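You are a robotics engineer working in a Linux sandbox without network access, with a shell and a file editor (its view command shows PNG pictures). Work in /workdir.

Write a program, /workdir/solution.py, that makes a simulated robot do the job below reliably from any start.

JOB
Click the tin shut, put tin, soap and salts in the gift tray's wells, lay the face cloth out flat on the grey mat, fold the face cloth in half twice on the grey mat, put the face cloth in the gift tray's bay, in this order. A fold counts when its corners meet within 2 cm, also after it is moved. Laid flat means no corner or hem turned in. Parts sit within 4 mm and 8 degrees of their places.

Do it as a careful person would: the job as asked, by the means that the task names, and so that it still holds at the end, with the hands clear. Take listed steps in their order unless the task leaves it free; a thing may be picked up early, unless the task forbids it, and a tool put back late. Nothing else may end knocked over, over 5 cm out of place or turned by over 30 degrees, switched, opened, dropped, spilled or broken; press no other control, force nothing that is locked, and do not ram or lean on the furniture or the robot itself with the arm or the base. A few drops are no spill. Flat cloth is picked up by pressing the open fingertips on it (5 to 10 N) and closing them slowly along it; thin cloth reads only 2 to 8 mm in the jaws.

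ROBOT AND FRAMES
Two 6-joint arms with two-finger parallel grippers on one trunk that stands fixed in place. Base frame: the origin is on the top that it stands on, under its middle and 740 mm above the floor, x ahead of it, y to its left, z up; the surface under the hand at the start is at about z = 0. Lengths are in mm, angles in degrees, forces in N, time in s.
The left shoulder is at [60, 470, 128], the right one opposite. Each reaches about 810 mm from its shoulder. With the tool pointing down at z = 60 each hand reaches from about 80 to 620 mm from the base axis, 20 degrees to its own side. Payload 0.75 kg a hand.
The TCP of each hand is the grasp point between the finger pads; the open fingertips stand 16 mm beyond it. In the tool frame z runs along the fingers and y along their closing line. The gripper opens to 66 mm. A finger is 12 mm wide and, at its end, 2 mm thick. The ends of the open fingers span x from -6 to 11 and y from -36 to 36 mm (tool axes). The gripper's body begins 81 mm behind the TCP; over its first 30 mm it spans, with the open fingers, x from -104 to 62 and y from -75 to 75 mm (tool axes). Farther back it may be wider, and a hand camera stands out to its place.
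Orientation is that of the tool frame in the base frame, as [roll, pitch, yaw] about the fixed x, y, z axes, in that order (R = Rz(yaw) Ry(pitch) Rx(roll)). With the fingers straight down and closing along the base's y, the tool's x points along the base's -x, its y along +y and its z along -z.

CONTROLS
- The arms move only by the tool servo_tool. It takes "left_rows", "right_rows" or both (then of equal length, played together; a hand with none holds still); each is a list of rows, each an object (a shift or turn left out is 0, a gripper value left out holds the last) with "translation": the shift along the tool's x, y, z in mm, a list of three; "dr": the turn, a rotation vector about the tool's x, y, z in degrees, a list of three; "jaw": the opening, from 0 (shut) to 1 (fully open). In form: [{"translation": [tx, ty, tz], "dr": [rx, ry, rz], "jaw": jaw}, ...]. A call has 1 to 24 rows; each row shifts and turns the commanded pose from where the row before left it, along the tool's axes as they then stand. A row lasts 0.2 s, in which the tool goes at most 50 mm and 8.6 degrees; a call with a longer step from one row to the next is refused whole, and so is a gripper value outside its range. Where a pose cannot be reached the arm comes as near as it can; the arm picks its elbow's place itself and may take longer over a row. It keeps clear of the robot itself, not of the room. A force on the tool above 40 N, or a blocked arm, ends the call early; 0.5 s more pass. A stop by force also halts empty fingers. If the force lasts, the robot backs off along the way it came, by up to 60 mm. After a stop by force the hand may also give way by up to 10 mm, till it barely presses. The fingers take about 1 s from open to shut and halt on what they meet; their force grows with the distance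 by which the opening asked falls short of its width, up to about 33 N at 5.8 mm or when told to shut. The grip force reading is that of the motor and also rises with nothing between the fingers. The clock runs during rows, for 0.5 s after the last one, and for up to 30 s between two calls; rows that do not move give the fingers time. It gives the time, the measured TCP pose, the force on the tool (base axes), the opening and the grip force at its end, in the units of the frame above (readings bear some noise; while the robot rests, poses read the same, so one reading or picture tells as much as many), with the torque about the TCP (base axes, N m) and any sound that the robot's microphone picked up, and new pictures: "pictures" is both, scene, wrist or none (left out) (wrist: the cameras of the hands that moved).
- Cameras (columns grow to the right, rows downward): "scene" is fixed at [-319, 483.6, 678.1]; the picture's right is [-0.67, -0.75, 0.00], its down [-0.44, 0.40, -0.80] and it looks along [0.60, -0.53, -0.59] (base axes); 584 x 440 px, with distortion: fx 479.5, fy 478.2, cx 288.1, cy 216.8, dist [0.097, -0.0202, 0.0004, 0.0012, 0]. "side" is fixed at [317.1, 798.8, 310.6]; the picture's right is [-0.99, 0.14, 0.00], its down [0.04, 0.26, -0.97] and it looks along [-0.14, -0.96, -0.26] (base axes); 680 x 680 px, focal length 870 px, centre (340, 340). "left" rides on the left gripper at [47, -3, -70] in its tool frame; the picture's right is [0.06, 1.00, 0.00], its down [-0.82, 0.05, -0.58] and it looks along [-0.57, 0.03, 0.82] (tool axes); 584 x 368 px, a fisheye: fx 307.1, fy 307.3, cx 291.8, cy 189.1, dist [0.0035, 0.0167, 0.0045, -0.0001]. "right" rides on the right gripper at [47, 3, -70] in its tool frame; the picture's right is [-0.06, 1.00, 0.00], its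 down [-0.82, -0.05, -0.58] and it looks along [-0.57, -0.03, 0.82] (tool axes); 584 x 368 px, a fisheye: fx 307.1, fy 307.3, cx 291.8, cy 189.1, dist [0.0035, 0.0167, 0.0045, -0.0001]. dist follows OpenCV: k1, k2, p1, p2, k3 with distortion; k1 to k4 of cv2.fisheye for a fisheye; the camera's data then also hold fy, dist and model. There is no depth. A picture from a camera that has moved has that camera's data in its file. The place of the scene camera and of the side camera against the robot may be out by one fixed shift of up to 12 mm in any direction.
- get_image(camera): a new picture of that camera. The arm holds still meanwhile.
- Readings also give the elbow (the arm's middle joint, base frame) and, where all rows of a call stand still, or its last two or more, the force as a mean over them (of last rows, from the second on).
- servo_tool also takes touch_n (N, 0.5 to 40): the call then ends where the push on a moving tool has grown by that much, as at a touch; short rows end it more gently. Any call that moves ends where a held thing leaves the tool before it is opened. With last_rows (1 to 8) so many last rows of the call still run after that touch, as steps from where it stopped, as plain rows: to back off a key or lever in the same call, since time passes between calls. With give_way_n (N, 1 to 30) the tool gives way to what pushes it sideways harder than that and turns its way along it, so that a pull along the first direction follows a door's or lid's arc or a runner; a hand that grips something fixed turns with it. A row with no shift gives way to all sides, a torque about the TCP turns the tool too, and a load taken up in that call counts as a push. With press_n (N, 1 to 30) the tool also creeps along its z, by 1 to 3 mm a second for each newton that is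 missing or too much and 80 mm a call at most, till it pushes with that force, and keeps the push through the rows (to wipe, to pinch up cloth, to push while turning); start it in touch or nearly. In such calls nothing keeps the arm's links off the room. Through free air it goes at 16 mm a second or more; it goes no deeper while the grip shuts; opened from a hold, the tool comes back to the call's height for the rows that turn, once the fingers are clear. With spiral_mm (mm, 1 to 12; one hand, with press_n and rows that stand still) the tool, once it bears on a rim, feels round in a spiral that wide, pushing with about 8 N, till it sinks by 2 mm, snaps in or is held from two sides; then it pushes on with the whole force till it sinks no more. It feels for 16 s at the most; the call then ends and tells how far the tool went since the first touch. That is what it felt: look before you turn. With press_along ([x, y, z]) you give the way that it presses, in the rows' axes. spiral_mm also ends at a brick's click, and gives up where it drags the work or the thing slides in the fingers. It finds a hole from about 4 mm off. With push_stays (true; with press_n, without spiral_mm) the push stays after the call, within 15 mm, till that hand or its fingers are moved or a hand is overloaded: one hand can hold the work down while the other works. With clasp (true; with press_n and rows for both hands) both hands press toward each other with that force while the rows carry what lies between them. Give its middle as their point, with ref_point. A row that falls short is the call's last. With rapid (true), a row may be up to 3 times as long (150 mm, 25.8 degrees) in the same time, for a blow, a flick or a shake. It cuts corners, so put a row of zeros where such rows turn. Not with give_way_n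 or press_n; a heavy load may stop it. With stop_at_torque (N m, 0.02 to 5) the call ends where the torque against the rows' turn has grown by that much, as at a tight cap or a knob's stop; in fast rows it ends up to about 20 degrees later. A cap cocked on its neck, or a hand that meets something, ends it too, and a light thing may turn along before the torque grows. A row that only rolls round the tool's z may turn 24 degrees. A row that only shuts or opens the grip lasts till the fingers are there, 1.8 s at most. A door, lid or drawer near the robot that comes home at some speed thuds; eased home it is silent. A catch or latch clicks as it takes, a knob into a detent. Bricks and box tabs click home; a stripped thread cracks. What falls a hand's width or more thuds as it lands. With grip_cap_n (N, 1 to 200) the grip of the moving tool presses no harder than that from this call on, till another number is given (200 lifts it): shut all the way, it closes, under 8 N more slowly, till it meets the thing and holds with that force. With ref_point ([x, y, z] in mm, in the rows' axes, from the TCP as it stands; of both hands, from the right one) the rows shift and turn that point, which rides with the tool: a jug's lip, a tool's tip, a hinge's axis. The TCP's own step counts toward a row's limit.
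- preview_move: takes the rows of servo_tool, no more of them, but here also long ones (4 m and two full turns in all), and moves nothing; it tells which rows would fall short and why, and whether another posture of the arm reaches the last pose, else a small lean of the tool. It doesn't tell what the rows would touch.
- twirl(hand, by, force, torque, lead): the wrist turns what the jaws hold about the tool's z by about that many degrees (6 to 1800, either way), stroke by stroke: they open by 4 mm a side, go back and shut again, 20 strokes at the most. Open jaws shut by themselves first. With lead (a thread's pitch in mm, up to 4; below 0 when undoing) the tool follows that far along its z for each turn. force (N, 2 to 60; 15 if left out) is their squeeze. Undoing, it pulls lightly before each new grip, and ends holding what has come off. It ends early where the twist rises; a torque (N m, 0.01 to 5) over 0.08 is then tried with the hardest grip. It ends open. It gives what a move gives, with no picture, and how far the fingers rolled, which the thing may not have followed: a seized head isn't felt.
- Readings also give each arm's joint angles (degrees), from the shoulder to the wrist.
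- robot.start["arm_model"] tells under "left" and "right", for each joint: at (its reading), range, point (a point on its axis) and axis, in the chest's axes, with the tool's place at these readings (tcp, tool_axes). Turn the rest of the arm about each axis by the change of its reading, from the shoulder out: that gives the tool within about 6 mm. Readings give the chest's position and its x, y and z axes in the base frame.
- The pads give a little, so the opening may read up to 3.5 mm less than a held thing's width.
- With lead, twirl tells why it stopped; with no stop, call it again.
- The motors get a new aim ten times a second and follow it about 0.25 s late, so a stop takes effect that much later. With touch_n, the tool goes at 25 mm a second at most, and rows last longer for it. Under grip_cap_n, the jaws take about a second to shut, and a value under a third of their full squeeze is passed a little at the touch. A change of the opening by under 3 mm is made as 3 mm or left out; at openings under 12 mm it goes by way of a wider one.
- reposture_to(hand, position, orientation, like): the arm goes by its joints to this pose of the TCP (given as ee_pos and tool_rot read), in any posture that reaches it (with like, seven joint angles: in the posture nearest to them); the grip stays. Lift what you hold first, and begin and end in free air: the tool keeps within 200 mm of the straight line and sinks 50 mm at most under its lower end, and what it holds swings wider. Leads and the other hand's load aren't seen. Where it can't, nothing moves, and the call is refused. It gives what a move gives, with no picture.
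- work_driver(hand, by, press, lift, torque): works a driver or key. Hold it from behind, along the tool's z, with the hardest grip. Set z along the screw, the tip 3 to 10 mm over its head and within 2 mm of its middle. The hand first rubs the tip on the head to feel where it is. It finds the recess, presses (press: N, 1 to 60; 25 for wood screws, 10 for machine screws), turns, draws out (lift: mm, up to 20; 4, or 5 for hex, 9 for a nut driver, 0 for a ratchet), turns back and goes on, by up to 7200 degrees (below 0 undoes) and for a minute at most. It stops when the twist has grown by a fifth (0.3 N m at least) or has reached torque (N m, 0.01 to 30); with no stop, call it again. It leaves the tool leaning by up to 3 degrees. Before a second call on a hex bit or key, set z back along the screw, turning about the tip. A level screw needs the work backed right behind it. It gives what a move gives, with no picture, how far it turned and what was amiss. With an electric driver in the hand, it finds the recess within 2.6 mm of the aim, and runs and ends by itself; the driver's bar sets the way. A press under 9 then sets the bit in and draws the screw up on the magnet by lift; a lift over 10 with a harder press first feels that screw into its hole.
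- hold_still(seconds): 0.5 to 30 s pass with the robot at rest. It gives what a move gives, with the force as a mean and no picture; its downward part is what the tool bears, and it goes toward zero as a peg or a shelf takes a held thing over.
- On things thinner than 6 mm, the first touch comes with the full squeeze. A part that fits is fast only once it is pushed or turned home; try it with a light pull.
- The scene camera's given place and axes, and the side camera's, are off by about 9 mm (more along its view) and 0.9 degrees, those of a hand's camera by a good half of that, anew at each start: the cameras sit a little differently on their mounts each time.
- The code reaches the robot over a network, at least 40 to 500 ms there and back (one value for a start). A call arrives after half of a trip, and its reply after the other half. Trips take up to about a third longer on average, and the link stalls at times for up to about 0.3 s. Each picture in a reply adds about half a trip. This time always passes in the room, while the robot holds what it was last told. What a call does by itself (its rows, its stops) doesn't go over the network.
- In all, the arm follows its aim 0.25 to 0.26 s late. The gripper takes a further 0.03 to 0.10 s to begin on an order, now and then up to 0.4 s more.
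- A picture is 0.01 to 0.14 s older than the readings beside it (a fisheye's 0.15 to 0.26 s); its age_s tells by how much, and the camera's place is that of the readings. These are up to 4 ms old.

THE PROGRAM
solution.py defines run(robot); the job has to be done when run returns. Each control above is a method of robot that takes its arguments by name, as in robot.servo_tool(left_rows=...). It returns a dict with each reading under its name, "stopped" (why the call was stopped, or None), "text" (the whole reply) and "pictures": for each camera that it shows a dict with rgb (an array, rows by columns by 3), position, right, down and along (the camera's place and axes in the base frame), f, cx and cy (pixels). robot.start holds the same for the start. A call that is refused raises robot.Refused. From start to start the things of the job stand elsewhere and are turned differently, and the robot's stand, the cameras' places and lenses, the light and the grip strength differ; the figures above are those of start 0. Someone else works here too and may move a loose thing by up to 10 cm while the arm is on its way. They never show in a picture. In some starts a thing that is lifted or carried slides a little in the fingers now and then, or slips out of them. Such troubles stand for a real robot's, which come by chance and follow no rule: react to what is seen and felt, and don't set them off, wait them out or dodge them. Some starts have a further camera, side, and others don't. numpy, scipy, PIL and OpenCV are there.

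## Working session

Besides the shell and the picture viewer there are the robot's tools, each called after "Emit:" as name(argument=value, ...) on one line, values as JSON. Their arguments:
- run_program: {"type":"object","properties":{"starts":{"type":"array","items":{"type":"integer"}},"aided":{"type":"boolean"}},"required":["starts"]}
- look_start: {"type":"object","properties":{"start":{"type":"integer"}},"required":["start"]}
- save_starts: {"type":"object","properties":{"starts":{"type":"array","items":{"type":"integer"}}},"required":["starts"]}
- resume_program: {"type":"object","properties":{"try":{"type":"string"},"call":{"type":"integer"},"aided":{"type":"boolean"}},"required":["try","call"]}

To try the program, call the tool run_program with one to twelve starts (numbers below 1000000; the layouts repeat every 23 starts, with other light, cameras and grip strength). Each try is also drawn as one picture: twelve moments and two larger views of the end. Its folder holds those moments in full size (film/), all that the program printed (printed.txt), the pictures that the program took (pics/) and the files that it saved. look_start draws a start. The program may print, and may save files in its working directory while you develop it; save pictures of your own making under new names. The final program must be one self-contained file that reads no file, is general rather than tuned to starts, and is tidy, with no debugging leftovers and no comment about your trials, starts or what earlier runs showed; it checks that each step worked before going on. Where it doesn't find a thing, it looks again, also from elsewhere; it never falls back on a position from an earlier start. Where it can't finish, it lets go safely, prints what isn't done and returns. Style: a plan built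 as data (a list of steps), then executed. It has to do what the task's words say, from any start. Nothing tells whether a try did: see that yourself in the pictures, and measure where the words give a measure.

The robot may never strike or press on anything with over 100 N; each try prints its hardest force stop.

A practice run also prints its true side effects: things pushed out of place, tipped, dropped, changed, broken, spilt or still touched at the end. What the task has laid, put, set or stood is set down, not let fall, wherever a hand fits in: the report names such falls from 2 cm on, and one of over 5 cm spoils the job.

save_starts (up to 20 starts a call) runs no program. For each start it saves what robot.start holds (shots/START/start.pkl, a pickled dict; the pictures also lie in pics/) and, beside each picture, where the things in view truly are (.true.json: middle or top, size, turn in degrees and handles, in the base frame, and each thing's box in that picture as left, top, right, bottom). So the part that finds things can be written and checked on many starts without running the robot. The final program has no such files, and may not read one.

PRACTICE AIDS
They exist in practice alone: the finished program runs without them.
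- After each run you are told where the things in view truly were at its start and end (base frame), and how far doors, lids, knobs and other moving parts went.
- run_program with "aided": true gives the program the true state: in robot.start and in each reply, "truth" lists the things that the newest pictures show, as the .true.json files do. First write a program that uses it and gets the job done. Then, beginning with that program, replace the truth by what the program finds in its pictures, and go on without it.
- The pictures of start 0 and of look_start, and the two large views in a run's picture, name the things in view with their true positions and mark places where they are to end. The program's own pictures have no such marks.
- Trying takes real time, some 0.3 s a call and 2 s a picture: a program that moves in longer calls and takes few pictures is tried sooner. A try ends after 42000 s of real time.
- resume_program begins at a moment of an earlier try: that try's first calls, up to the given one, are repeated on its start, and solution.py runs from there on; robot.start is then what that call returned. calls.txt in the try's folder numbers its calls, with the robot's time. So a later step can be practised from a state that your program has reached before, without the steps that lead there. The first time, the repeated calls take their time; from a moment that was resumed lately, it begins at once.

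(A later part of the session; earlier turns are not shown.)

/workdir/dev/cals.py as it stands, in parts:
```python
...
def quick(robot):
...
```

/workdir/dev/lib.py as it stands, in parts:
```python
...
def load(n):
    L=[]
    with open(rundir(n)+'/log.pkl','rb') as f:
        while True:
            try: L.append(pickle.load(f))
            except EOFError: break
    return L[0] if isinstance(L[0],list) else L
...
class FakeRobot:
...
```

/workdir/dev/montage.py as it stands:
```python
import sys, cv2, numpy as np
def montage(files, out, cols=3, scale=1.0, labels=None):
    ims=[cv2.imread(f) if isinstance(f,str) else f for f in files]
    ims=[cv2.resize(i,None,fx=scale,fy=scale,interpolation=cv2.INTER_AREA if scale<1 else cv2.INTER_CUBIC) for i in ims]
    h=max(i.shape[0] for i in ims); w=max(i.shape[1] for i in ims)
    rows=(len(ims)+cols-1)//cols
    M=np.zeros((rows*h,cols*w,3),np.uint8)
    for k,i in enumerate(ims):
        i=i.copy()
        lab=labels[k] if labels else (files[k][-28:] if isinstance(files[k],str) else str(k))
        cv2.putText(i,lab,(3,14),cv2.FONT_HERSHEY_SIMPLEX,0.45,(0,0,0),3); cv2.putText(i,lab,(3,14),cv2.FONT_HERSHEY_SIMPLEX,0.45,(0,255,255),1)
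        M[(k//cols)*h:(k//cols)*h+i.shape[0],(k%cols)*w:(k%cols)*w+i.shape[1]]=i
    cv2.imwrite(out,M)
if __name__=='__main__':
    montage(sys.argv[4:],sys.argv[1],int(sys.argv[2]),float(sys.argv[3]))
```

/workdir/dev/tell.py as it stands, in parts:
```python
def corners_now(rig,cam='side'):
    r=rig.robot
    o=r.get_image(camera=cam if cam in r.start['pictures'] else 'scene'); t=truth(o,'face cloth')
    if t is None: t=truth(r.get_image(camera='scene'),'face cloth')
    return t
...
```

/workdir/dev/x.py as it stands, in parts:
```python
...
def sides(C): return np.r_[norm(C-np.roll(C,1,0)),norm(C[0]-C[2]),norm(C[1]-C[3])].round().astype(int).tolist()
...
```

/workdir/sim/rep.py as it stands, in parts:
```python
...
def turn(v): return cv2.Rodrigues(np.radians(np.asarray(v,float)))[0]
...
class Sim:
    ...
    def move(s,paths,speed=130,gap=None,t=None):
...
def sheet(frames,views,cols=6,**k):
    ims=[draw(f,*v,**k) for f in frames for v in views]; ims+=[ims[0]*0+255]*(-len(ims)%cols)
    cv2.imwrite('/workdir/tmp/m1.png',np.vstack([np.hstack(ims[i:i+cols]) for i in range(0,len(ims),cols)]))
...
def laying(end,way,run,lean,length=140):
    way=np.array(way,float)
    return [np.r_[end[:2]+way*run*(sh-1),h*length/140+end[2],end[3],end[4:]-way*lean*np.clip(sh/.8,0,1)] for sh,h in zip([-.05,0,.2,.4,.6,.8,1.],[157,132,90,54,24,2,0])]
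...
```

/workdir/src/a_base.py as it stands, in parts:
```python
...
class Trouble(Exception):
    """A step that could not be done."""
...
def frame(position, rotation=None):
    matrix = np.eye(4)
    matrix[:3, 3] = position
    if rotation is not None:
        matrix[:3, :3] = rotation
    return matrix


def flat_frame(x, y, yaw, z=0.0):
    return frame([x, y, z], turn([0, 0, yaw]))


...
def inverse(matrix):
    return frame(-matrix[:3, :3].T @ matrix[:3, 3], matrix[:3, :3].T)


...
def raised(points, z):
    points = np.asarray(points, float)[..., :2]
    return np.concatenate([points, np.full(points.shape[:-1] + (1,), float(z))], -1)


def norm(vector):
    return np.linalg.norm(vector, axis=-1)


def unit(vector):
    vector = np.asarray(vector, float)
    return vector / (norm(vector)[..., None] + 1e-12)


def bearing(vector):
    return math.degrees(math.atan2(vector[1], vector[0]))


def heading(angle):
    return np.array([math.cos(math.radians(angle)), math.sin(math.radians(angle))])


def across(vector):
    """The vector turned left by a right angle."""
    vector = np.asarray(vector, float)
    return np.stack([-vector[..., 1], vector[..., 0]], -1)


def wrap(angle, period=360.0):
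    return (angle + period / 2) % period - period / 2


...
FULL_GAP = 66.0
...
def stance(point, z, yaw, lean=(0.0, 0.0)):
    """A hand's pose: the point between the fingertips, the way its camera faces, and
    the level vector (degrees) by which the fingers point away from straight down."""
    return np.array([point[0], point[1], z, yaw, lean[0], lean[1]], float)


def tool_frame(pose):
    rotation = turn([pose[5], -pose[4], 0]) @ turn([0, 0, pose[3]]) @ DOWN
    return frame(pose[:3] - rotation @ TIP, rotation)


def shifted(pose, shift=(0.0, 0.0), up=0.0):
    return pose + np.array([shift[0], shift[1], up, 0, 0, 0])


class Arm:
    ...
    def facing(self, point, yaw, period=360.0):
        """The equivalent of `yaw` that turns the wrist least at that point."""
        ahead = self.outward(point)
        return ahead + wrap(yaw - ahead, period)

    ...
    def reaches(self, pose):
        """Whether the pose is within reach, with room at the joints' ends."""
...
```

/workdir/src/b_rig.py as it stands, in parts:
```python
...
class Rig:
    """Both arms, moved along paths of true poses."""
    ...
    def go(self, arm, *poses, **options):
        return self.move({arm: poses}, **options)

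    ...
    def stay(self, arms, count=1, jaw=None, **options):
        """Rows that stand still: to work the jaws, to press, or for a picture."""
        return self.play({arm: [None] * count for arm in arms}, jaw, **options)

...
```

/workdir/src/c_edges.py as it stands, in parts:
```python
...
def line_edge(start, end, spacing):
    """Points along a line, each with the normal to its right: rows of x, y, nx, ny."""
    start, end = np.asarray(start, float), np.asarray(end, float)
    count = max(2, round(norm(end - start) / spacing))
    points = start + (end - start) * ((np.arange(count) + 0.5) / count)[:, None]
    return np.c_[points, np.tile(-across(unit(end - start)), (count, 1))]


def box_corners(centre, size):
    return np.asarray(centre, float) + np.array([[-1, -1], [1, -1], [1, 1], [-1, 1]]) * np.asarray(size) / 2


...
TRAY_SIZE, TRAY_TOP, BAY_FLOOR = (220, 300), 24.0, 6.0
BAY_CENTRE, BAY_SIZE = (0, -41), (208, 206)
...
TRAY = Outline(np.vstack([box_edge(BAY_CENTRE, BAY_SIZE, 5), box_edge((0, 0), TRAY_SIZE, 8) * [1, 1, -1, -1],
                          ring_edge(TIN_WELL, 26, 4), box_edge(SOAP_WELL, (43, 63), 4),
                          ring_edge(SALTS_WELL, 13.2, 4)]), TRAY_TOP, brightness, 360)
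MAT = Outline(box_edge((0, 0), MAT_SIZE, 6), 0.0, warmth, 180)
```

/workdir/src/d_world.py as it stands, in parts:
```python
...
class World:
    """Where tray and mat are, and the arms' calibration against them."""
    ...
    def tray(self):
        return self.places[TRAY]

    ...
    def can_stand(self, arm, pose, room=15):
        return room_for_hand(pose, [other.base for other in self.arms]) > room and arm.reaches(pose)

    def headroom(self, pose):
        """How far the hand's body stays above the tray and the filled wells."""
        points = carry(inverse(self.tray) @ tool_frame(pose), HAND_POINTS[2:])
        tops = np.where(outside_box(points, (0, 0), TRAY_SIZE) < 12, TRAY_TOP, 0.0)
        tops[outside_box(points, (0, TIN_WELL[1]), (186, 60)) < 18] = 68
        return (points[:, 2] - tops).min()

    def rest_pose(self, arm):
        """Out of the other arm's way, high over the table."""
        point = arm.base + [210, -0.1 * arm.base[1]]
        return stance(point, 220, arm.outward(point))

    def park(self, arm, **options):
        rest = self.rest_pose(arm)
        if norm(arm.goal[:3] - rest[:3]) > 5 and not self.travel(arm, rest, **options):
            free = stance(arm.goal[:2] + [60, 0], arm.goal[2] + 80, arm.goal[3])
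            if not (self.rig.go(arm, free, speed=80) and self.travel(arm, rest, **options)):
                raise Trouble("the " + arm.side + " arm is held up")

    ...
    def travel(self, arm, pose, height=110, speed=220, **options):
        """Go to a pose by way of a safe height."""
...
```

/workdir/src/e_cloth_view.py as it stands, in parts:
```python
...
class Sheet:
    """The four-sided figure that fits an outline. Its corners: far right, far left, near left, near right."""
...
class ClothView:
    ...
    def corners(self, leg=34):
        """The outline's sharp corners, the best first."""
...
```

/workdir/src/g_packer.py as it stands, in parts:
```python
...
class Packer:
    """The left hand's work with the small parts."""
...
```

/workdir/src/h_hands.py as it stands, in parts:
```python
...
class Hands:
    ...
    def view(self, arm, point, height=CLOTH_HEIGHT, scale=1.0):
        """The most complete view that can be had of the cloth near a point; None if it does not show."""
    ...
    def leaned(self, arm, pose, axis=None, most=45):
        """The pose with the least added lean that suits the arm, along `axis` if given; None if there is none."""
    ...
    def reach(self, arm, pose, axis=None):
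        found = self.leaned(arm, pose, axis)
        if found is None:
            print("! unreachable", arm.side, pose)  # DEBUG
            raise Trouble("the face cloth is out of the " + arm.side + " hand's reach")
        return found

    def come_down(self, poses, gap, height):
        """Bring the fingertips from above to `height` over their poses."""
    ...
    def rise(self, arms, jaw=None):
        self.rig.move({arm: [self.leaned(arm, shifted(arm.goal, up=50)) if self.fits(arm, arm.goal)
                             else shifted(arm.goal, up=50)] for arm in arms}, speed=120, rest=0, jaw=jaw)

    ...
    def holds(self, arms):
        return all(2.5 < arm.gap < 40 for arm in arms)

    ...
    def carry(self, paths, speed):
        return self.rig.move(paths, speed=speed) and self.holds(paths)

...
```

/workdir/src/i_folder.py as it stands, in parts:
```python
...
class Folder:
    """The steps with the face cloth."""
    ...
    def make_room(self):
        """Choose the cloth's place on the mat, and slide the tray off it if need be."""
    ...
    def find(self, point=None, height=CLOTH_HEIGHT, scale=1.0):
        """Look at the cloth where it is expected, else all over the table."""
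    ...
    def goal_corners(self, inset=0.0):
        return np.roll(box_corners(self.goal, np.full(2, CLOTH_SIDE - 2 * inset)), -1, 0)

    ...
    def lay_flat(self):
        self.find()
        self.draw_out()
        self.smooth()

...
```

```bash
cd /workdir && cat src/g_packer.py
```

```text
# ---------------------------------------------------------------- handling tin, lid, soap and salts

class Hold:
    """A part in the jaws: its frame in the tool's, and how the camera saw it when it was taken."""

    def __init__(self, part, local, seen):
        self.part, self.local, self.seen = part, local, seen

    def pose(self, foot, yaw):
        """The hand's pose that has the part's foot at this point."""
        pose = stance(foot, foot[2], yaw)
        pose[:3] += foot - (tool_frame(pose) @ self.local)[:3, 3]
        return pose


class Packer:
    """The left hand's work with the small parts."""

    VIEWS = ((270, 60, -5), (270, -60, -5), (330, 150, -15), (330, -130, -15), (400, 0, -25), (400, 120, -30))

    def __init__(self, world):
        self.world, self.rig, self.arm = world, world.rig, world.rig.left
        self.places = {}
        self.seated = set()

    # ------------------------------------------------------------ seeing

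    def ground(self, point):
        """The height of what a part would stand on at a point; None far from the tray."""
        local = carry(inverse(self.world.tray), raised(point, 0))
        if outside_box(local, (0, 0), TRAY_SIZE) > 0:
            return 0.0 if norm(local) < 350 and norm(point[:2]) > 65 else None
        return BAY_FLOOR if outside_box(local, BAY_CENTRE, BAY_SIZE) < 0 else TRAY_TOP

    def well(self, part):
        centre, depth = WELLS[part]
        return self.world.tray @ flat_frame(*centre, 0, TRAY_TOP - depth)

    def picture(self, hold=None, search=False):
        """The newest picture; the tray's place is brought up to date from it."""
        camera = self.world.camera(self.arm)
        places = dict(self.places)
        if hold:
            places[hold.part] = self.arm.true_tool() @ hold.local
        hidden = sum(cover(camera, carry(place, part.bulk)) for part, place in places.items()) > 0
        self.tray_seen = self.world.follow_tray(camera, hidden, search)
        self.places.update({part: self.well(part) for part in self.seated})
        return camera

    def spot(self, part, camera, hold=None):
        """Update a part's place from a picture; False if it does not show."""
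        view = PartView(part, camera)
        if hold:
            view.clear &= ~ndimage.binary_dilation(hold.part.colour(camera.rgb) > 0.3, iterations=3)
        place, score = view.near(self.places[part]) if part in self.places else (None, 0.0)
        if score < 0.8:
            place, score = max((place, score), view.search(self.ground), key=lambda fit: fit[1])
        print("   spot", part.name, "%.2f" % score, None if place is None else carry(inverse(self.world.tray), place[:3, 3]))  # DEBUG
        if score > 0.55:
            self.places[part] = place
        return score > 0.55

    def find(self, *parts):
        """Look over the tray, from further places if need be, till all these parts have shown."""
        missing = set(parts)
        for distance, twist, tilt in self.VIEWS:
            if self.world.look(self.arm, carry(self.world.tray, raised(BAY_CENTRE, 0)), distance, twist, tilt):
                camera = self.picture(search=True)
                for part in (set(self.places) | missing) - self.seated:
                    if self.tray_seen and self.spot(part, camera):
                        missing.discard(part)
                if self.tray_seen and not missing:
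                    return
        raise Trouble(" and ".join(part.name for part in missing) + " could not be found")

    def in_jaws(self, part, local):
        """Where the newest picture shows the held part in the tool's frame, or None."""
        camera = Camera(self.rig.reply["pictures"][self.arm.side])
        camera.place = self.arm.mount
        seen, score = PartView(part, camera).near(local, rises=True)
        print("   in jaws", "%.2f" % score, seen[:3, 3] - local[:3, 3], self.arm.gap)  # DEBUG
        return seen if score > 0.5 and self.arm.gap > part.width - 6 else None

    # ------------------------------------------------------------ planning

    def finger_room(self, part, pose, opening):
        """How far the opened fingers stay from the other parts and from the tray's walls."""
        fingers = pose[:2] + np.outer([-1, 1], across(heading(pose[3]))) * (opening / 2 + 3)
        room = [norm(fingers - place[:2, 3]).min() - other.radius - 6 - 0.3 * (place[2, 3] + other.height - pose[2])
                for other, place in self.places.items()
                if other is not part and place[2, 3] + other.height > pose[2] - 3
                and norm(place[:2, 3] - pose[:2]) > 15]
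        if pose[2] < TRAY_TOP + 1.5:
            local = carry(inverse(self.world.tray), raised(fingers, 0))
            walls = np.maximum(-outside_box(local, BAY_CENTRE, BAY_SIZE), outside_box(local, (0, 0), TRAY_SIZE))
            room.append(walls.min() - 7)
        return min(room + [10.0])

    def best_stance(self, part, place, opening, goal=None):
        """The hand's pose for a part at `place` that also suits `goal`; a round part is not turned on the way."""
        goal = place if goal is None else goal
        spin = 0 if part.round else wrap(bearing(goal[:, 1]) - bearing(place[:, 1]), 180)
        over_walls = np.clip(TRAY_TOP + 2 - place[2, 3], part.grip_height, max(part.height - 8, part.grip_height))
        choices = []
        for more in range(0, 360, 15 if part.round else 180):
            yaw = self.arm.facing(place[:2, 3], bearing(place[:, 1]) + more)
            for height in {part.grip_height, over_walls}:
                first, last = (stance(spot[:2, 3], spot[2, 3] + height, yaw + turned)
                               for spot, turned in ((place, 0), (goal, spin)))
                room = min(self.finger_room(part, first, opening), self.finger_room(part, last, part.width + 12))
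                choices.append((abs(yaw + spin / 2 - self.arm.outward(first)) / 60 + height / 4 - room, first, last))
        for _, first, last in sorted(choices, key=lambda choice: choice[0]):
            if self.world.can_stand(self.arm, first, 20) and self.world.can_stand(self.arm, last, 20):
                return first
        if goal is place:
            raise Trouble(part.name + " is out of reach")
        return self.best_stance(part, place, opening)

    def route(self, hold, start, end):
        """A path of poses that keeps the held part and the fingers clear of the other parts."""
        foot = min((tool_frame(pose) @ hold.local)[2, 3] for pose in (start, end))
        tall = [(other, place) for other, place in self.places.items() if place[2, 3] + other.height > foot - 4]
        reach = max(hold.part.radius, hold.part.width / 2 + 12) + 5
        for side in sorted(range(-120, 121, 20), key=abs):
            middle = shifted((start + end) / 2, across(unit(end[:2] - start[:2])) * side)
            if self.world.can_stand(self.arm, middle) and all(
                    distance_to_leg(place[:2, 3], a[:2], b[:2]) > other.radius + reach
                    for other, place in tall for a, b in ((start, middle), (middle, end))):
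                return [start, middle, end]
        rise = max([place[2, 3] + other.height + 8 - foot for other, place in tall] + [0])
        return [shifted(start, up=rise), shifted(end, up=rise), end]

    def free_spot(self, part):
        """The place in the bay that is farthest from its walls and from the other parts."""
        def room(place):
            walls = -outside_box(carry(inverse(self.world.tray), place[:3, 3]), BAY_CENTRE, BAY_SIZE)
            return min([walls] + [norm(other[:2, 3] - place[:2, 3]) - 30
                                  for key, other in self.places.items() if key is not part])
        return max((self.world.tray @ flat_frame(BAY_CENTRE[0] + x, BAY_CENTRE[1] + y, 0, BAY_FLOOR)
                    for x in range(-50, 51, 25) for y in range(-50, 51, 25)), key=room)

    # ------------------------------------------------------------ acting

    def rise(self, jaw=None):
        pose = self.arm.goal
        self.rig.go(self.arm, shifted(pose, up=max(95 - pose[2], 30)), speed=120, jaw=jaw)

    def pick(self, part, goal=None):
        """Take a part after two close looks at it; None if it is not where it was or is not held."""
        arm, opening = self.arm, min(part.width + 20, FULL_GAP)
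        grasp = self.best_stance(part, self.places[part], opening, goal)
        top = self.places[part][2, 3] + part.height
        hover = shifted(grasp, heading(grasp[3]) * (-35 if part is SALTS else 0), max(85, top + 25) - grasp[2])
        self.world.travel(arm, hover, height=95, jaw=FULL_GAP, rest=2, pictures="wrist")
        for close in (False, True):
            before = self.places[part]
            if not self.spot(part, self.picture()) or norm((self.places[part] - before)[:2, 3]) > (4 if close else 15):
                self.rise()
                return None
            place = self.places[part]
            grasp[:2] = place[:2, 3]
            if not part.round:
                grasp[3] += wrap(bearing(place[:, 1]) - grasp[3], 180)
            if not close:
                self.rig.go(arm, shifted(grasp, up=top + 9 - grasp[2]), speed=90, rest=2, pictures="wrist")
        self.rig.lower(arm, grasp, (10, 4.5, 0), jaw=opening)
        self.rig.stay([arm], 3, jaw=0, pictures="wrist")
        local = inverse(arm.true_tool()) @ flat_frame(*place[:2, 3], arm.pose()[3] + 90, place[2, 3])
        local[1, 3] = 0
        seen = self.in_jaws(part, local)
        if seen is None:
            self.let_go(part)
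            return None
        del self.places[part]
        return Hold(part, local, seen)

    def let_go(self, part):
        self.rig.stay([self.arm], jaw=min(part.width + 12, FULL_GAP))
        self.rise()

    def bring(self, hold, place, rim, aside=0.0):
        """Carry the held part over `place`, or `aside` of it, a little above `rim`; False if it is lost."""
        arm, part, now = self.arm, hold.part, self.arm.goal
        yaw = now[3] + (0 if part.round else wrap(bearing(place[:, 1]) - now[3], 180))
        seated = hold.pose(place[:3, 3], yaw)
        if not self.world.can_stand(arm, seated) or self.finger_room(part, seated, part.width + 12) < 0:
            yaw = self.best_stance(part, place, part.width + 12)[3]
        point = place[:2, 3] + heading(yaw) * aside
        tops = [other[2, 3] + key.height - 6 for key, other in self.places.items()
                if aside and norm(other[:2, 3] - point) < key.radius + part.radius + 15]
        end = hold.pose(raised(point, max(rim, TRAY_TOP, *tops) + 14), yaw)
        start = shifted(now, up=max(end[2] - now[2], 0))
        return self.rig.go(arm, start, *self.route(hold, start, end), speed=90, rest=2, pictures="wrist")

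    def slide(self, hold):
        """Allow for what the part has slid in the jaws; how far it slid, or None if it is gone."""
        seen = self.in_jaws(hold.part, hold.seen) if self.arm.side in self.rig.reply["pictures"] else None
        if seen is None:
            return None
        slid = (seen - hold.seen)[:3, 3] * [1, 0, 1]
        if norm(slid) > 1.2:
            hold.local, hold.seen = frame(slid) @ hold.local, seen
        return norm(slid)

    def feel_in(self, hold, place, rim):
        """Lower the part into a seat, circling lightly on its rim; True if it got down to `place`."""
        arm = self.arm
        yaw = arm.goal[3] + (0 if hold.part.round else wrap(bearing(place[:, 1]) - arm.goal[3], 180))
        mouth, depth = hold.pose(raised(place[:2, 3], rim), yaw), rim - place[2, 3]
        circles = [shifted(mouth, heading(45 * k) * (1.2 + 0.11 * k), -2 - 0.09 * k) for k in range(16)]
        if not (self.rig.lower(arm, mouth, (9.5, 5.5, 2)) and self.rig.play(
                {arm: [mouth] + [shifted(mouth, up=-2)] * 2 + circles + [shifted(mouth, up=-5)] * 3})):
            return False
        print("   felt", arm.pose() - mouth, arm.force)  # DEBUG
        if arm.pose()[2] > mouth[2] - 2.2:
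            return False
        mouth[:2] = (mouth[:2] + arm.pose()[:2]) / 2
        self.rig.lower(arm, mouth, (-depth,))
        print("   down", arm.pose() - mouth, arm.force)  # DEBUG
        return arm.pose()[2] < mouth[2] - depth + 2.5

    def set_down(self, hold):
        """Put the held part back on the bay's floor."""
        place = self.free_spot(hold.part)
        if self.bring(hold, place, TRAY_TOP) and self.slide(hold) is not None:
            self.rig.lower(self.arm, hold.pose(place[:3, 3], self.arm.goal[3]), (6, -1))
        self.places[hold.part] = place
        self.let_go(hold.part)

    def seat(self, part):
        """The frame that a part is to get to, and the height of the rim round it."""
        if part is LID:
            tin = self.places[TIN]
            return tin @ frame([0, 0, TIN.height - 6.5]), tin[2, 3] + TIN.height
        return self.well(part), TRAY_TOP

    def deliver(self, part):
        """Carry a part into its seat, which is looked at once more on the way, and let it go."""
        hold = self.pick(part, self.seat(part)[0])
        if hold is None:
            return False
        touched = False
        for _ in range(4):
            place, rim = self.seat(part)
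            self.bring(hold, place, rim, 40 if part is LID else 0)
            slid = self.slide(hold)
            if slid is None:
                self.rise(jaw=FULL_GAP)
                return False
            camera = self.picture(hold, search=True)
            if not (self.spot(TIN, camera, hold) if part is LID else self.tray_seen) or (touched and slid > 2.5):
                break
            if norm((self.seat(part)[0] - place)[:2, 3]) > 10:
                continue
            place, rim = self.seat(part)
            if part is LID and not (self.bring(hold, place, rim) and self.slide(hold) is not None):
                continue
            if self.feel_in(hold, place, rim):
                self.let_go(part)
                return True
            touched = True
        self.set_down(hold)
        return False

    # ------------------------------------------------------------ the steps

    def press_lid(self):
        """Press the lid home with shut fingers, harder till it snaps."""
        arm, place = self.arm, self.places[SHUT_TIN]
        touch = stance(place[:2, 3], place[2, 3] + SHUT_TIN.height + 2, arm.goal[3])
        self.world.travel(arm, shifted(touch, up=25), jaw=0, rest=4)
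        self.rig.lower(arm, touch, (8, 2))
        snaps = self.rig.snaps
        for force in (14, 30):
            if self.rig.snaps == snaps:
                self.rig.stay([arm], 12, press_n=force)
        self.rise()

    def shut_tin(self):
        self.find(TIN, LID, SOAP, SALTS)
        for _ in range(5):
            snaps = self.rig.snaps
            if self.deliver(LID):
                self.places[SHUT_TIN] = self.places.pop(TIN)
                if self.rig.snaps == snaps:
                    self.press_lid()
                if self.rig.snaps > snaps:
                    return
                self.places[TIN] = self.places.pop(SHUT_TIN)
                self.places[LID] = self.places[TIN] @ frame([0, 0, TIN.height - 4])
                hold = self.pick(LID)
                if hold:
                    self.set_down(hold)
            self.find(TIN, LID)
        raise Trouble("the tin did not click shut")

    def sits_in_well(self, part):
        """Whether a close look shows the part down in its well."""
        for _ in range(2):
            pose = self.best_stance(part, self.well(part), 0)
            self.world.travel(self.arm, stance(pose[:2] - heading(pose[3]) * 30, 100, pose[3]), height=100,
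                              jaw=FULL_GAP, rest=2, pictures="wrist")
            before = self.world.tray
            camera = self.picture(search=True)
            if norm((self.world.tray - before)[:2, 3]) < 10:
                break
        place, score = PartView(part.sunk(WELLS[part][1]), camera).near(self.well(part), rises=True)
        off = inverse(self.well(part)) @ place
        print("!  sits", part.name, "%.2f" % score, off[:3, 3], "%.1f" % bearing(off[:, 0]))  # DEBUG
        return score > 0.55 and norm(off[:2, 3]) < 5 and off[2, 3] < 0.65 * WELLS[part][1]

    def find_tray(self):
        for distance, twist, tilt in self.VIEWS:
            if self.world.look(self.arm, self.world.tray[:2, 3], distance + 40, twist, tilt):
                self.picture(search=True)
                if self.tray_seen:
                    return
        raise Trouble("the gift tray could not be found")

    def wall_grip(self, shift):
        """A pose astride the bay's wall, as nearly in line with the tray's middle and the shift as may be."""
        tray, half = self.world.tray, np.array(TRAY_SIZE) / 2 - 3
        spots = [((side * half[0], y), 90) for side in (-1, 1) for y in range(-115, 11, 25)]
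        spots += [((x, -half[1]), 0) for x in range(-75, 76, 25)]
        spots = [(carry(tray, raised(local, 0))[:2], bearing(tray[:, 0]) + yaw) for local, yaw in spots]
        for point, yaw in sorted(spots, key=lambda spot: abs((spot[0] - tray[:2, 3]) @ across(shift))):
            pose = stance(point, BAY_FLOOR + 7, self.arm.facing(point, yaw, 180))
            if all(self.world.can_stand(self.arm, shifted(pose, share * shift), 30) for share in (0, 1)):
                return pose
        raise Trouble("the gift tray's wall is out of reach")

    def slide_tray(self, point):
        """Slide the tray by its wall till its middle is at that point."""
        for _ in range(4):
            self.find_tray()
            shift = point - self.world.tray[:2, 3]
            print("!  tray off", shift, "%.1f" % bearing(self.world.tray[:, 0]))  # DEBUG
            if norm(shift) < 8:
                return
            pose = self.wall_grip(shift)
            self.world.travel(self.arm, shifted(pose, up=45), jaw=26, rest=3)
            if self.rig.lower(self.arm, pose, (18, 0)):
                self.rig.stay([self.arm], 3, jaw=0)
                if self.arm.gap > 2 and self.rig.go(self.arm, shifted(pose, shift), speed=50):
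                    self.world.places[TRAY] = frame(raised(shift, 0)) @ self.world.tray
                self.rig.stay([self.arm], 2, jaw=24)
            self.rise()
        raise Trouble("the gift tray would not slide")

    def fill_well(self, part):
        for attempt in range(5):
            if attempt or part not in self.places:
                self.find(part)
            if self.deliver(part):
                self.places[part] = self.well(part)
                if self.sits_in_well(part):
                    self.seated.add(part)
                    return
            print("! again", part.name)  # DEBUG
        raise Trouble(part.name + " did not go into the well")
```

```bash
cd /workdir && cat > dev/y.py <<'E'

def grab(H,grips,draws=None,height=8.0,force=5.0,gap=60.0,upright=True,pictures=None):
    rig=H.rig
    if H.come_down(grips,gap,height):
        opts=dict(press_n=force)
        if len(grips)==1:
            arm,pose=next(iter(grips.items()))
            if norm(pose[4:])>15: opts['press_along']=(tool_frame(pose)[:3,:3].T@[0,0,-1.]).tolist()
        if draws is None: rig.stay(grips,11,jaw=[gap]*7+[gap*2/3,gap/3,0],pictures=pictures,**opts)
        else:
            us=np.arange(1,7)/6
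            rig.play({a:[None]*7+[shifted(p,draws[a]*u,height) for u in us]+[None] for a,p in grips.items()},jaw=[gap]*7+list(gap*(1-us)),pictures=pictures,**opts)
    print('!  gaps',[a.gap for a in grips])
    return H.holds(grips)
def trueC(F):
    t=corners_now(F.world.rig); return np.array(t['own_corners'],float)
def both_views(F):
    for c in('side','scene'): F.world.rig.robot.get_image(camera=c)
def corner_grips(H,sheet,ks,depth,gap):
    G,D={},{}
    for arm,k in zip((H.left,H.right),ks):
        c=sheet.corners[k]; d=unit(sheet.middle-c); p=c+d*(depth-gap/2)
        G[arm]=H.reach(arm,stance(p,0,arm.facing(p,bearing(d),180),-d*4),across(d)); D[arm]=d*(gap/2-3)
    return G,D
def safe(H,arm,p,axis=None):
    q=H.leaned(arm,p,axis,30)
    if q is None: q=H.leaned(arm,p,None,40); print('! bent',arm.side,p.round(),None if q is None else (q-p)[4:].round())
    return p if q is None else q
def fold_under(F,depth=50,gap=60,low=72,zend=13,par=False,stay=True):
    H=F.hands; rig=H.rig; L,R=H.left,H.right; sheet=Sheet(F.view.outline); way=sheet.ahead; side=across(way)
    C=trueC(F); order=[int(np.argmin(norm(C[:,:2]-c))) for c in sheet.corners]; off=(sheet.corners-C[order,:2]).mean(0); print('   off',off,order)
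    if par:
        G={a:H.reach(a,stance(sheet.corners[k]-way*12+side*sg*(depth-gap/2),0,a.facing(sheet.corners[k],bearing(way),180),-side*sg*4),way) for a,k,sg in((L,1,-1),(R,0,1))}
        D={L:-side*(gap/2-3),R:side*(gap/2-3)}
    else: G,D=corner_grips(H,sheet,(1,0),depth,gap)
    if not grab(H,G,D,gap=gap,pictures='wrist'): print('! no grip')
    G={a:shifted(p,D[a]) for a,p in G.items()}; rel={a:G[a][:2]-sheet.corners[k] for a,k in((L,1),(R,0))}
    print('   at',[(a.pose()-G[a]).round(1) for a in G],tell(F))
    at=lambda a,x,z:safe(H,a,shifted(G[a],way*x,z))
    if not H.carry({a:[at(a,x,z) for x,z in((-3,35),(-10,140),(40,290))] for a in G},130): print('! lost')
    print('! hang',tell(F))
    if not H.carry({a:[at(a,x,z) for x,z in((25,258),(-45,195),(-135,125),(-205,low),(-170,low))] for a in G},120): print('! lost')
    print('! half',tell(F))
    def target():
        C=trueC(F); return {a:C[order[k],:2]+off+rel[a] for a,k in((L,2),(R,3))}
    T=target(); end=lambda a,x,z:safe(H,a,np.r_[T[a]+way*x,z,G[a][3:]])
    rig.move({a:[end(a,-60,low-10),end(a,-18,40)] for a in G},speed=90,rest=2,pictures='wrist')
    T0=T; T=target(); print('! moved',[(T[a]-T0[a]).round() for a in G])
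    for x,z in((-4,zend+8),(0,zend)): rig.move({a:[end(a,x,z)] for a in G},speed=60,rest=1,pictures='wrist' if x==0 else None)
    print('! down',[a.gap for a in G],tell(F))
    us=np.arange(1,6)/5; E={a:end(a,0,zend) for a in G}
    if stay: rig.play({a:[shifted(E[a],-D[a]*u) for u in us]+[None] for a in G},jaw=list(gap*us))
    else: rig.stay(G,4,jaw=gap)
    H.rise(G); print('! under',tell(F))
    return sheet.middle+way*45
def fold_over(F,depth=45,gap=60,par=False,sweep=35):
    H=F.hands; rig=H.rig; L,R=H.left,H.right; sheet=Sheet(F.view.outline); way=sheet.ahead; side=across(way)
    if par:
        G={a:H.reach(a,stance(sheet.corners[k]+way*8+side*sg*(depth-gap/2),0,a.facing(sheet.corners[k],bearing(way),180),-side*sg*4),way) for a,k,sg in((L,2,-1),(R,3,1))}
        D={L:-side*(gap/2-3),R:side*(gap/2-3)}
    else: G,D=corner_grips(H,sheet,(2,3),depth,gap)
    if not grab(H,G,D,gap=gap,pictures='wrist'): print('! no grip')
    G={a:shifted(p,D[a]) for a,p in G.items()}; mirror=lambda v:v-2*way*(v@way)
    E={a:np.r_[sheet.corners[e]+mirror(G[a][:2]-sheet.corners[k]),0,G[a][3]+(0 if par else sg*90),-way*(15 if par else 0)] for a,k,e,sg in((L,2,1,1),(R,3,0,-1))}
    if not par: D={a:mirror(d) for a,d in D.items()}
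    arc=lambda a,t:safe(H,a,shifted(G[a]+(E[a]-G[a])*(1-math.cos(t))/2,up=105*math.sin(t)+28*t/math.pi))
    if not H.carry({a:[arc(a,t) for t in np.linspace(0,math.pi,9)[1:]] for a in G},110): print('! lost')
    print('! down',tell(F)); E={a:a.goal.copy() for a in G}; us=np.arange(1,7)/6
    rig.play({a:[safe(H,a,shifted(E[a],(-unit(D[a])*sweep if not par else -D[a]+way*10)*u,-10*u)) for u in us]+[None] for a in G},jaw=list((gap if par else 30)*np.minimum(us*1.5,1)))
    H.rise(G); print('! over',tell(F))
    return sheet.middle+way*70
def fold_two(F,depth=57,gap=62,b=8,lean0=0,lean1=50,H2=105,zend=32,more=0,force=5,astride=True):
    H=F.hands; rig=H.rig; R=H.right; strip=Sheet(F.view.outline); c=strip.corners
    way=unit(c[1]+c[2]-c[0]-c[3]); inw=across(way); D=inw*(gap/2-3)
    p=c[0]+way*b+inw*(depth-gap/2); tilt=-inw*(7 if astride else 0)
    G=H.reach(R,stance(p,0,bearing(way),way*lean0+tilt),way)
    if not grab(H,{R:G},{R:D},height=15+lean0/9,force=force,gap=gap,pictures='wrist'): print('! no grip')
    G=shifted(G,D); print('   at',(R.pose()-G).round(1),tell(F)); G[2]=R.goal[2]
    E=stance(c[1]-way*(b-more)+inw*(depth-3),zend,G[3],-way*lean1)
    def arc(t):
        p=G+(E-G)*(1-math.cos(t))/2; p[2]+=H2*math.sin(t); p[4:]=G[4:]+(E[4:]-G[4:])*np.clip((t-.3)/2.2,0,1); return safe(H,R,p,way)
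    path=[arc(t) for t in np.linspace(0,math.pi,11)[1:]]
    if not H.carry({R:path[:5]},100): print('! lost')
    print('! apex',tell(F))
    if not rig.move({R:path[5:]},speed=90,rest=2,pictures='wrist'): print('! stop')
    print('! down2',R.gap,tell(F,way)); E=R.goal.copy(); us=np.arange(1,6)/5
    rig.play({R:[shifted(E,-D*u) for u in us]+[None]},jaw=list(gap*us),pictures='wrist'); print('! open',tell(F,way))
    rig.go(R,safe(H,R,shifted(R.goal,way*35,12),way),safe(H,R,shifted(R.goal,way*45,70),way),speed=70,rest=0); print('! two',tell(F,way))
    return strip.middle+way*70,way
def pack(F,point,way,depth=57,gap=64,force=3):
    H=F.hands; rig=H.rig; W=F.world; L=H.left
    F.find(point,14.,0.7); sq=Sheet(F.view.outline); print('! sq',sq.sides.round(),'%.1f'%sq.misfit)
    c=sq.corners[1]; d=unit(sq.corners[3]-c); p=c+d*(depth-gap/2)
    G=H.reach(L,stance(p,0,L.facing(p,bearing(d),180),-d*10),across(d))
    if not grab(H,{L:G},None,height=18,force=force,gap=gap,pictures='wrist'): print('! no grip')
    print('! took',tell(F,way)); g=L.goal.copy(); g[2]=0
    if not H.carry({L:[safe(H,L,shifted(g,d*a,z)) for a,z in((3,45),(25,110),(70,180),(90,245))]},90): print('! lost')
    print('! Chang',tell(F,way))
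    bay=carry(W.tray,raised(BAY_CENTRE,0))[:2]; best=None
    for k in range(4):
        e=heading(bearing(W.tray[:,0])+45+90*k); end=bay-e*(99-(depth-gap/2)-12)
        yaw=g[3]+wrap(bearing(e)-bearing(d)); yaw=L.facing(end,yaw)
        path=H.laying(stance(end,BAY_FLOOR+14,yaw),-e,175,0,175); path=[H.leaned(L,q,None,20) for q in [shifted(path[0],up=25)]+path]
        if all(q is not None for q in path):
            cost=abs(yaw-g[3])+3*max(norm(q[4:]) for q in path)
            if best is None or cost<best[0]: best=(cost,path,e)
    if best is None: raise Trouble('no way into the bay')
    _,path,e=best; w2=turn([0,0,bearing(e)-bearing(d)])[:2,:2]@way
    W.travel(L,path[0],height=235,speed=120)
    if not H.carry({L:path[1:]},90): print('! lost')
    print('! Claid',tell(F,w2)); rig.stay([L],4,jaw=gap); H.rise([L]); W.park(L); print('! bay',tell(F,w2),carry(inverse(W.tray),trueC(F))[:,:2].mean(0).round()); both_views(F)
E
cat > dev/e13.py <<'E'

STARTS=[0,1,3,4,5,6,7,9,11,12,13,16]
ONE=[('U',{}),('U',dict(depth=40)),('U',dict(stay=False)),('U',dict(par=True,depth=57)),('O',{}),('U',dict(depth=57,low=95)),
     ('O',dict(par=True,depth=50)),('U',dict(depth=40,zend=18)),('U',dict(par=True,depth=45)),('O',dict(depth=35,sweep=50)),('U',dict(low=55)),('U',dict(depth=45))]
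TWO=[dict(),dict(lean0=34,b=18),dict(depth=74,astride=False),dict(depth=74,astride=False,lean0=34,b=18),dict(lean0=34,b=10),dict(depth=45,lean0=34,b=14),
     dict(b=5,zend=42),dict(depth=95,astride=False,lean0=34,b=12,force=8),dict(depth=45,b=8),dict(lean0=20,b=12),dict(lean0=34,b=24,zend=28),dict(depth=74,astride=False,lean0=34,b=8,force=8,more=8)]
def run(robot):
    s,rig,W,L,R=quick(robot); v=STARTS.index(s)
    P=Packer(W); F=Folder(W,P); H=F.hands
    rig.move({arm:[W.rest_pose(arm)] for arm in W.arms},speed=220,jaw=FULL_GAP)
    try:
        F.make_room(); F.lay_flat(); kind,kw=ONE[v]; print('! V',kind,kw,TWO[v])
        point=(fold_under if kind=='U' else fold_over)(F,**kw)
        F.find(point,8.,0.85); strip=Sheet(F.view.outline); print('! strip',strip.sides.round(),'%.1f'%strip.misfit)
        point,way=fold_two(F,**TWO[v]); both_views(F)
        pack(F,point,way)
    except Trouble as e: print('! trouble',e)
ECHO=0
E
cat > dev/dry.py <<'E'
# dry run of an experiment's geometry: dry.py files... ; poses are only checked, nothing is simulated
exec(open('/workdir/dev/lib.py').read())
for f in sys.argv[1:]: exec(compile(open(f).read(),f,'exec'))
def dry(s):
    st=pickle.load(open(f'/workdir/shots/{s}/start.pkl','rb')); T={}
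    for f in glob.glob(f'/workdir/shots/{s}/pics/*.true.json'):
        for t in json.load(open(f))['things']: T[t['name']]=t
    rig=Rig(FakeRobot(st)); W=World(rig); t=T["gift tray's bay"]
    W.places={TRAY:flat_frame(*t['top'][:2],t['yaw'])@flat_frame(0,41,0),MAT:flat_frame(*T['grey mat']['top'][:2],0)}
    def play(tracks,jaw=None,pictures=None,**o):
        for a,tr in tracks.items():
            bad=[p.round() for p in tr if p is not None and not(W.can_stand(a,p,5) and W.headroom(p)>2)]
            if bad: print('  BAD',a.side,len(bad),bad[0],a.reaches(bad[0]),round(W.headroom(bad[0])))
            for p in tr:
                if p is not None: a.goal=p
            a.gap=8.
        return True
    rig.play=play
    for a in W.arms: a.pose=(lambda a=a:a.goal); a.goal=W.rest_pose(a)
    P=Packer(W); F=Folder(W,P)
    def slide(p): W.places[TRAY]=frame(raised(p-W.tray[:2,3],0))@W.tray
    P.slide_tray=slide; F.make_room(); return F
class V:
    def __init__(s,c,size):
        q=box_corners(c,size); s.outline=np.vstack([line_edge(a,b,2)[:,:2] for a,b in zip(q,np.roll(q,-1,0))]); s.whole=True; s.middle=np.array(c); s.area=size[0]*size[1]
E
cat > dev/t27.py <<'E'
exec(open('/workdir/dev/dry.py').read())
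tell=lambda *a:''; both_views=lambda F:None
import builtins
def print(*a,**k):
    if any(w in str(a[0]) for w in('bent','BAD','==','unreach','trouble')): builtins.print(*a)
for v,s in enumerate(STARTS):
    print('==',s); F=dry(s); F.view=V(F.goal,(277,277)); C=raised(F.goal_corners(1.5),3); n=[0]
    def trueC(F):
        n[0]+=1
        return C if n[0]==1 else C[[0,1,1,0]]-[30,0,0]
    try:
        kind,kw=ONE[v]; p=(fold_under if kind=='U' else fold_over)(F,**kw)
        F.view=V(p,(140,280)); p,way=fold_two(F,**TWO[v]); F.find=lambda *a:None; F.view=V(p,(142,142)); pack(F,p,way)
    except Trouble as e: print('trouble',e)
E
python3 dev/t27.py dev/y.py dev/e13.py
```

```text
== 0
  BAD left 4 [ 340.  -75.    8. -135.    9.   -4.] True 28
! bent left [ 370.  -85.  290. -135.    9.   -4.] [ 18. -31.]
  BAD left 1 [ 329.  -85.   22. -135.   10.   -5.] False 72
! bent left [ 260. -130.  245. -135.   13.    1.] [ 10. -31.]
== 1
! bent left [ 377.  -28.  290. -135.    3.    3.] [ 18. -28.]
  BAD right 5 [292. -18.  32.  90.   0. -23.] False 68
  BAD right 2 [314.  -6.  36.  90.   0. -18.] False 69
== 3
  BAD left 2 [ 349.  -71.   27. -135.   10.   -4.] False 78
  BAD left 1 [ 349.  -71.    8. -135.    9.   -4.] True 60
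  BAD left 6 [ 346.  -74.    8. -135.    9.   -4.] False 60
! bent left [ 370.  -90.  290. -135.    9.   -4.] [ 17. -31.]
  BAD left 1 [ 329.  -90.   22. -135.   10.   -6.] False 71
  BAD right 5 [275. -63.  32.  90.   0. -38.] True -15
  BAD right 1 [297. -51.  36.  90.   0. -33.] False 2
  BAD left 2 [ 323.  -72.   37. -135.   14.   -0.] False 87
  BAD left 1 [ 323.  -72.   18. -135.   13.    1.] False 70
! bent left [ 260. -135.  245. -135.   13.    1.] [ 10. -31.]
== 4
  BAD left 6 [352. -88.   8.   0.  39.   4.] False 49
! bent left [ 392. -110.  290.    0.   39.    4.] [ 18. -31.]
  BAD left 1 [ 350. -110.   22.    0.   41.   -0.] False 59
  BAD right 3 [286. -73.  32.  90.   0. -41.] False 11
  BAD left 2 [ 323.  -72.   37. -135.   14.   -0.] False 87
  BAD left 1 [ 323.  -72.   18. -135.   13.    1.] False 70
! bent left [ 260. -135.  245. -135.   13.    1.] [ 10. -31.]
== 5
! bent right [311.  15.  92.  90.   0. -50.] None
! bent right [311.  34.  64.  90.   0. -50.] None
! bent right [311.  40.  32.  90.   0. -50.] None
  BAD right 12 [311.  -9. 111.  90.   1. -15.] False 165
  BAD right 5 [317.  40.  32.  90.   0. -50.] False -3
! bent right [339.  75.  44.  90.   0. -50.] None
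! bent right [339.  85. 102.  90.   0. -50.] None
  BAD right 8 [339.  52.  36.  90.   0. -50.] False 1
  BAD right 4 [334.  48. 104.  84.   0. -46.] False 78
== 6
! bent left [ 365.  -40.  290. -135.    3.    3.] [ 17. -28.]
! bent right [298. -20.  64.  90.   0. -50.] [13. 24.]
  BAD right 5 [304. -14.  32.  90.   0. -20.] False 31
  BAD right 2 [326.  -2.  36.  90.   0. -15.] False 47
== 7
! unreachable right [  94.5 -313.5    0.     0.     0.    -4. ]
trouble the face cloth is out of the right hand's reach
== 9
  BAD left 5 [ 350.  -70.    8. -135.    9.   -4.] True 60
! bent left [ 377.  -83.  290. -135.    9.   -4.] [ 18. -31.]
  BAD left 1 [ 336.  -83.   22. -135.   10.   -5.] False 72
  BAD left 2 [ 323.  -72.   37. -135.   14.   -0.] False 87
  BAD left 1 [ 323.  -72.   18. -135.   13.    1.] False 70
! bent left [ 260. -135.  245. -135.   13.    1.] [ 10. -31.]
== 11
  BAD left 2 [352. -71.  27.   0.  27.   3.] True 79
  BAD left 1 [352. -71.   8.   0.  27.   4.] False 59
  BAD left 6 [352. -76.   8.   0.  27.   4.] False 59
! bent left [392. -98. 290.   0.  27.   4.] [ 18. -31.]
  BAD left 1 [350. -98.  22.   0.  29.  -0.] False 75
! bent left [377. -98. 258.   0.  27.   4.] [ 16. -29.]
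  BAD right 4 [309. -63.  32.  90.   0. -35.] True 37
  BAD right 1 [326. -51.  36.  90.   0. -29.] False 57
  BAD left 2 [ 323.  -72.   37. -135.   14.   -0.] False 87
  BAD left 1 [ 323.  -72.   18. -135.   13.    1.] False 70
! bent left [ 260. -135.  245. -135.   13.    1.] [ 10. -31.]
== 12
  BAD right 4 [322. -67.  32.  90.   0. -35.] False 61
  BAD right 2 [339. -55.  36.  90.   0. -29.] False 81
  BAD left 1 [ 348.  -72.   26. -135.   16.   -1.] False 74
! bent left [ 285. -135.  245. -135.   16.   -1.] [ 11. -31.]
== 13
  BAD left 3 [ 349.  -71.   38. -135.   10.   -5.] True 88
  BAD left 1 [ 349.  -71.    8. -135.    9.   -4.] True 60
  BAD left 6 [ 346.  -74.    8. -135.    9.   -4.] False 60
! bent left [ 370.  -90.  290. -135.    9.   -4.] [ 17. -31.]
  BAD left 1 [ 329.  -90.   22. -135.   10.   -6.] False 71
  BAD right 2 [308. -79.  28.  90.   0. -41.] False 17
  BAD right 1 [314. -67.  32.  90.   0. -36.] False 34
  BAD left 2 [ 323.  -72.   37. -135.   14.   -0.] False 87
  BAD left 1 [ 323.  -72.   18. -135.   13.    1.] False 70
! bent left [ 260. -135.  245. -135.   13.    1.] [ 10. -31.]
== 16
! bent left [ 374.  -31.  290. -135.    3.    3.] [ 18. -28.]
! bent right [269.  -7.  64.  90.   0. -50.] [12. 27.]
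! bent right [269.   0.  32.  90.   0. -50.] [12. 27.]
  BAD right 1 [297.   0.  32.  90.  12. -23.] False 27
  BAD right 2 [297.  12.  36.  90.  12. -19.] False 74
```

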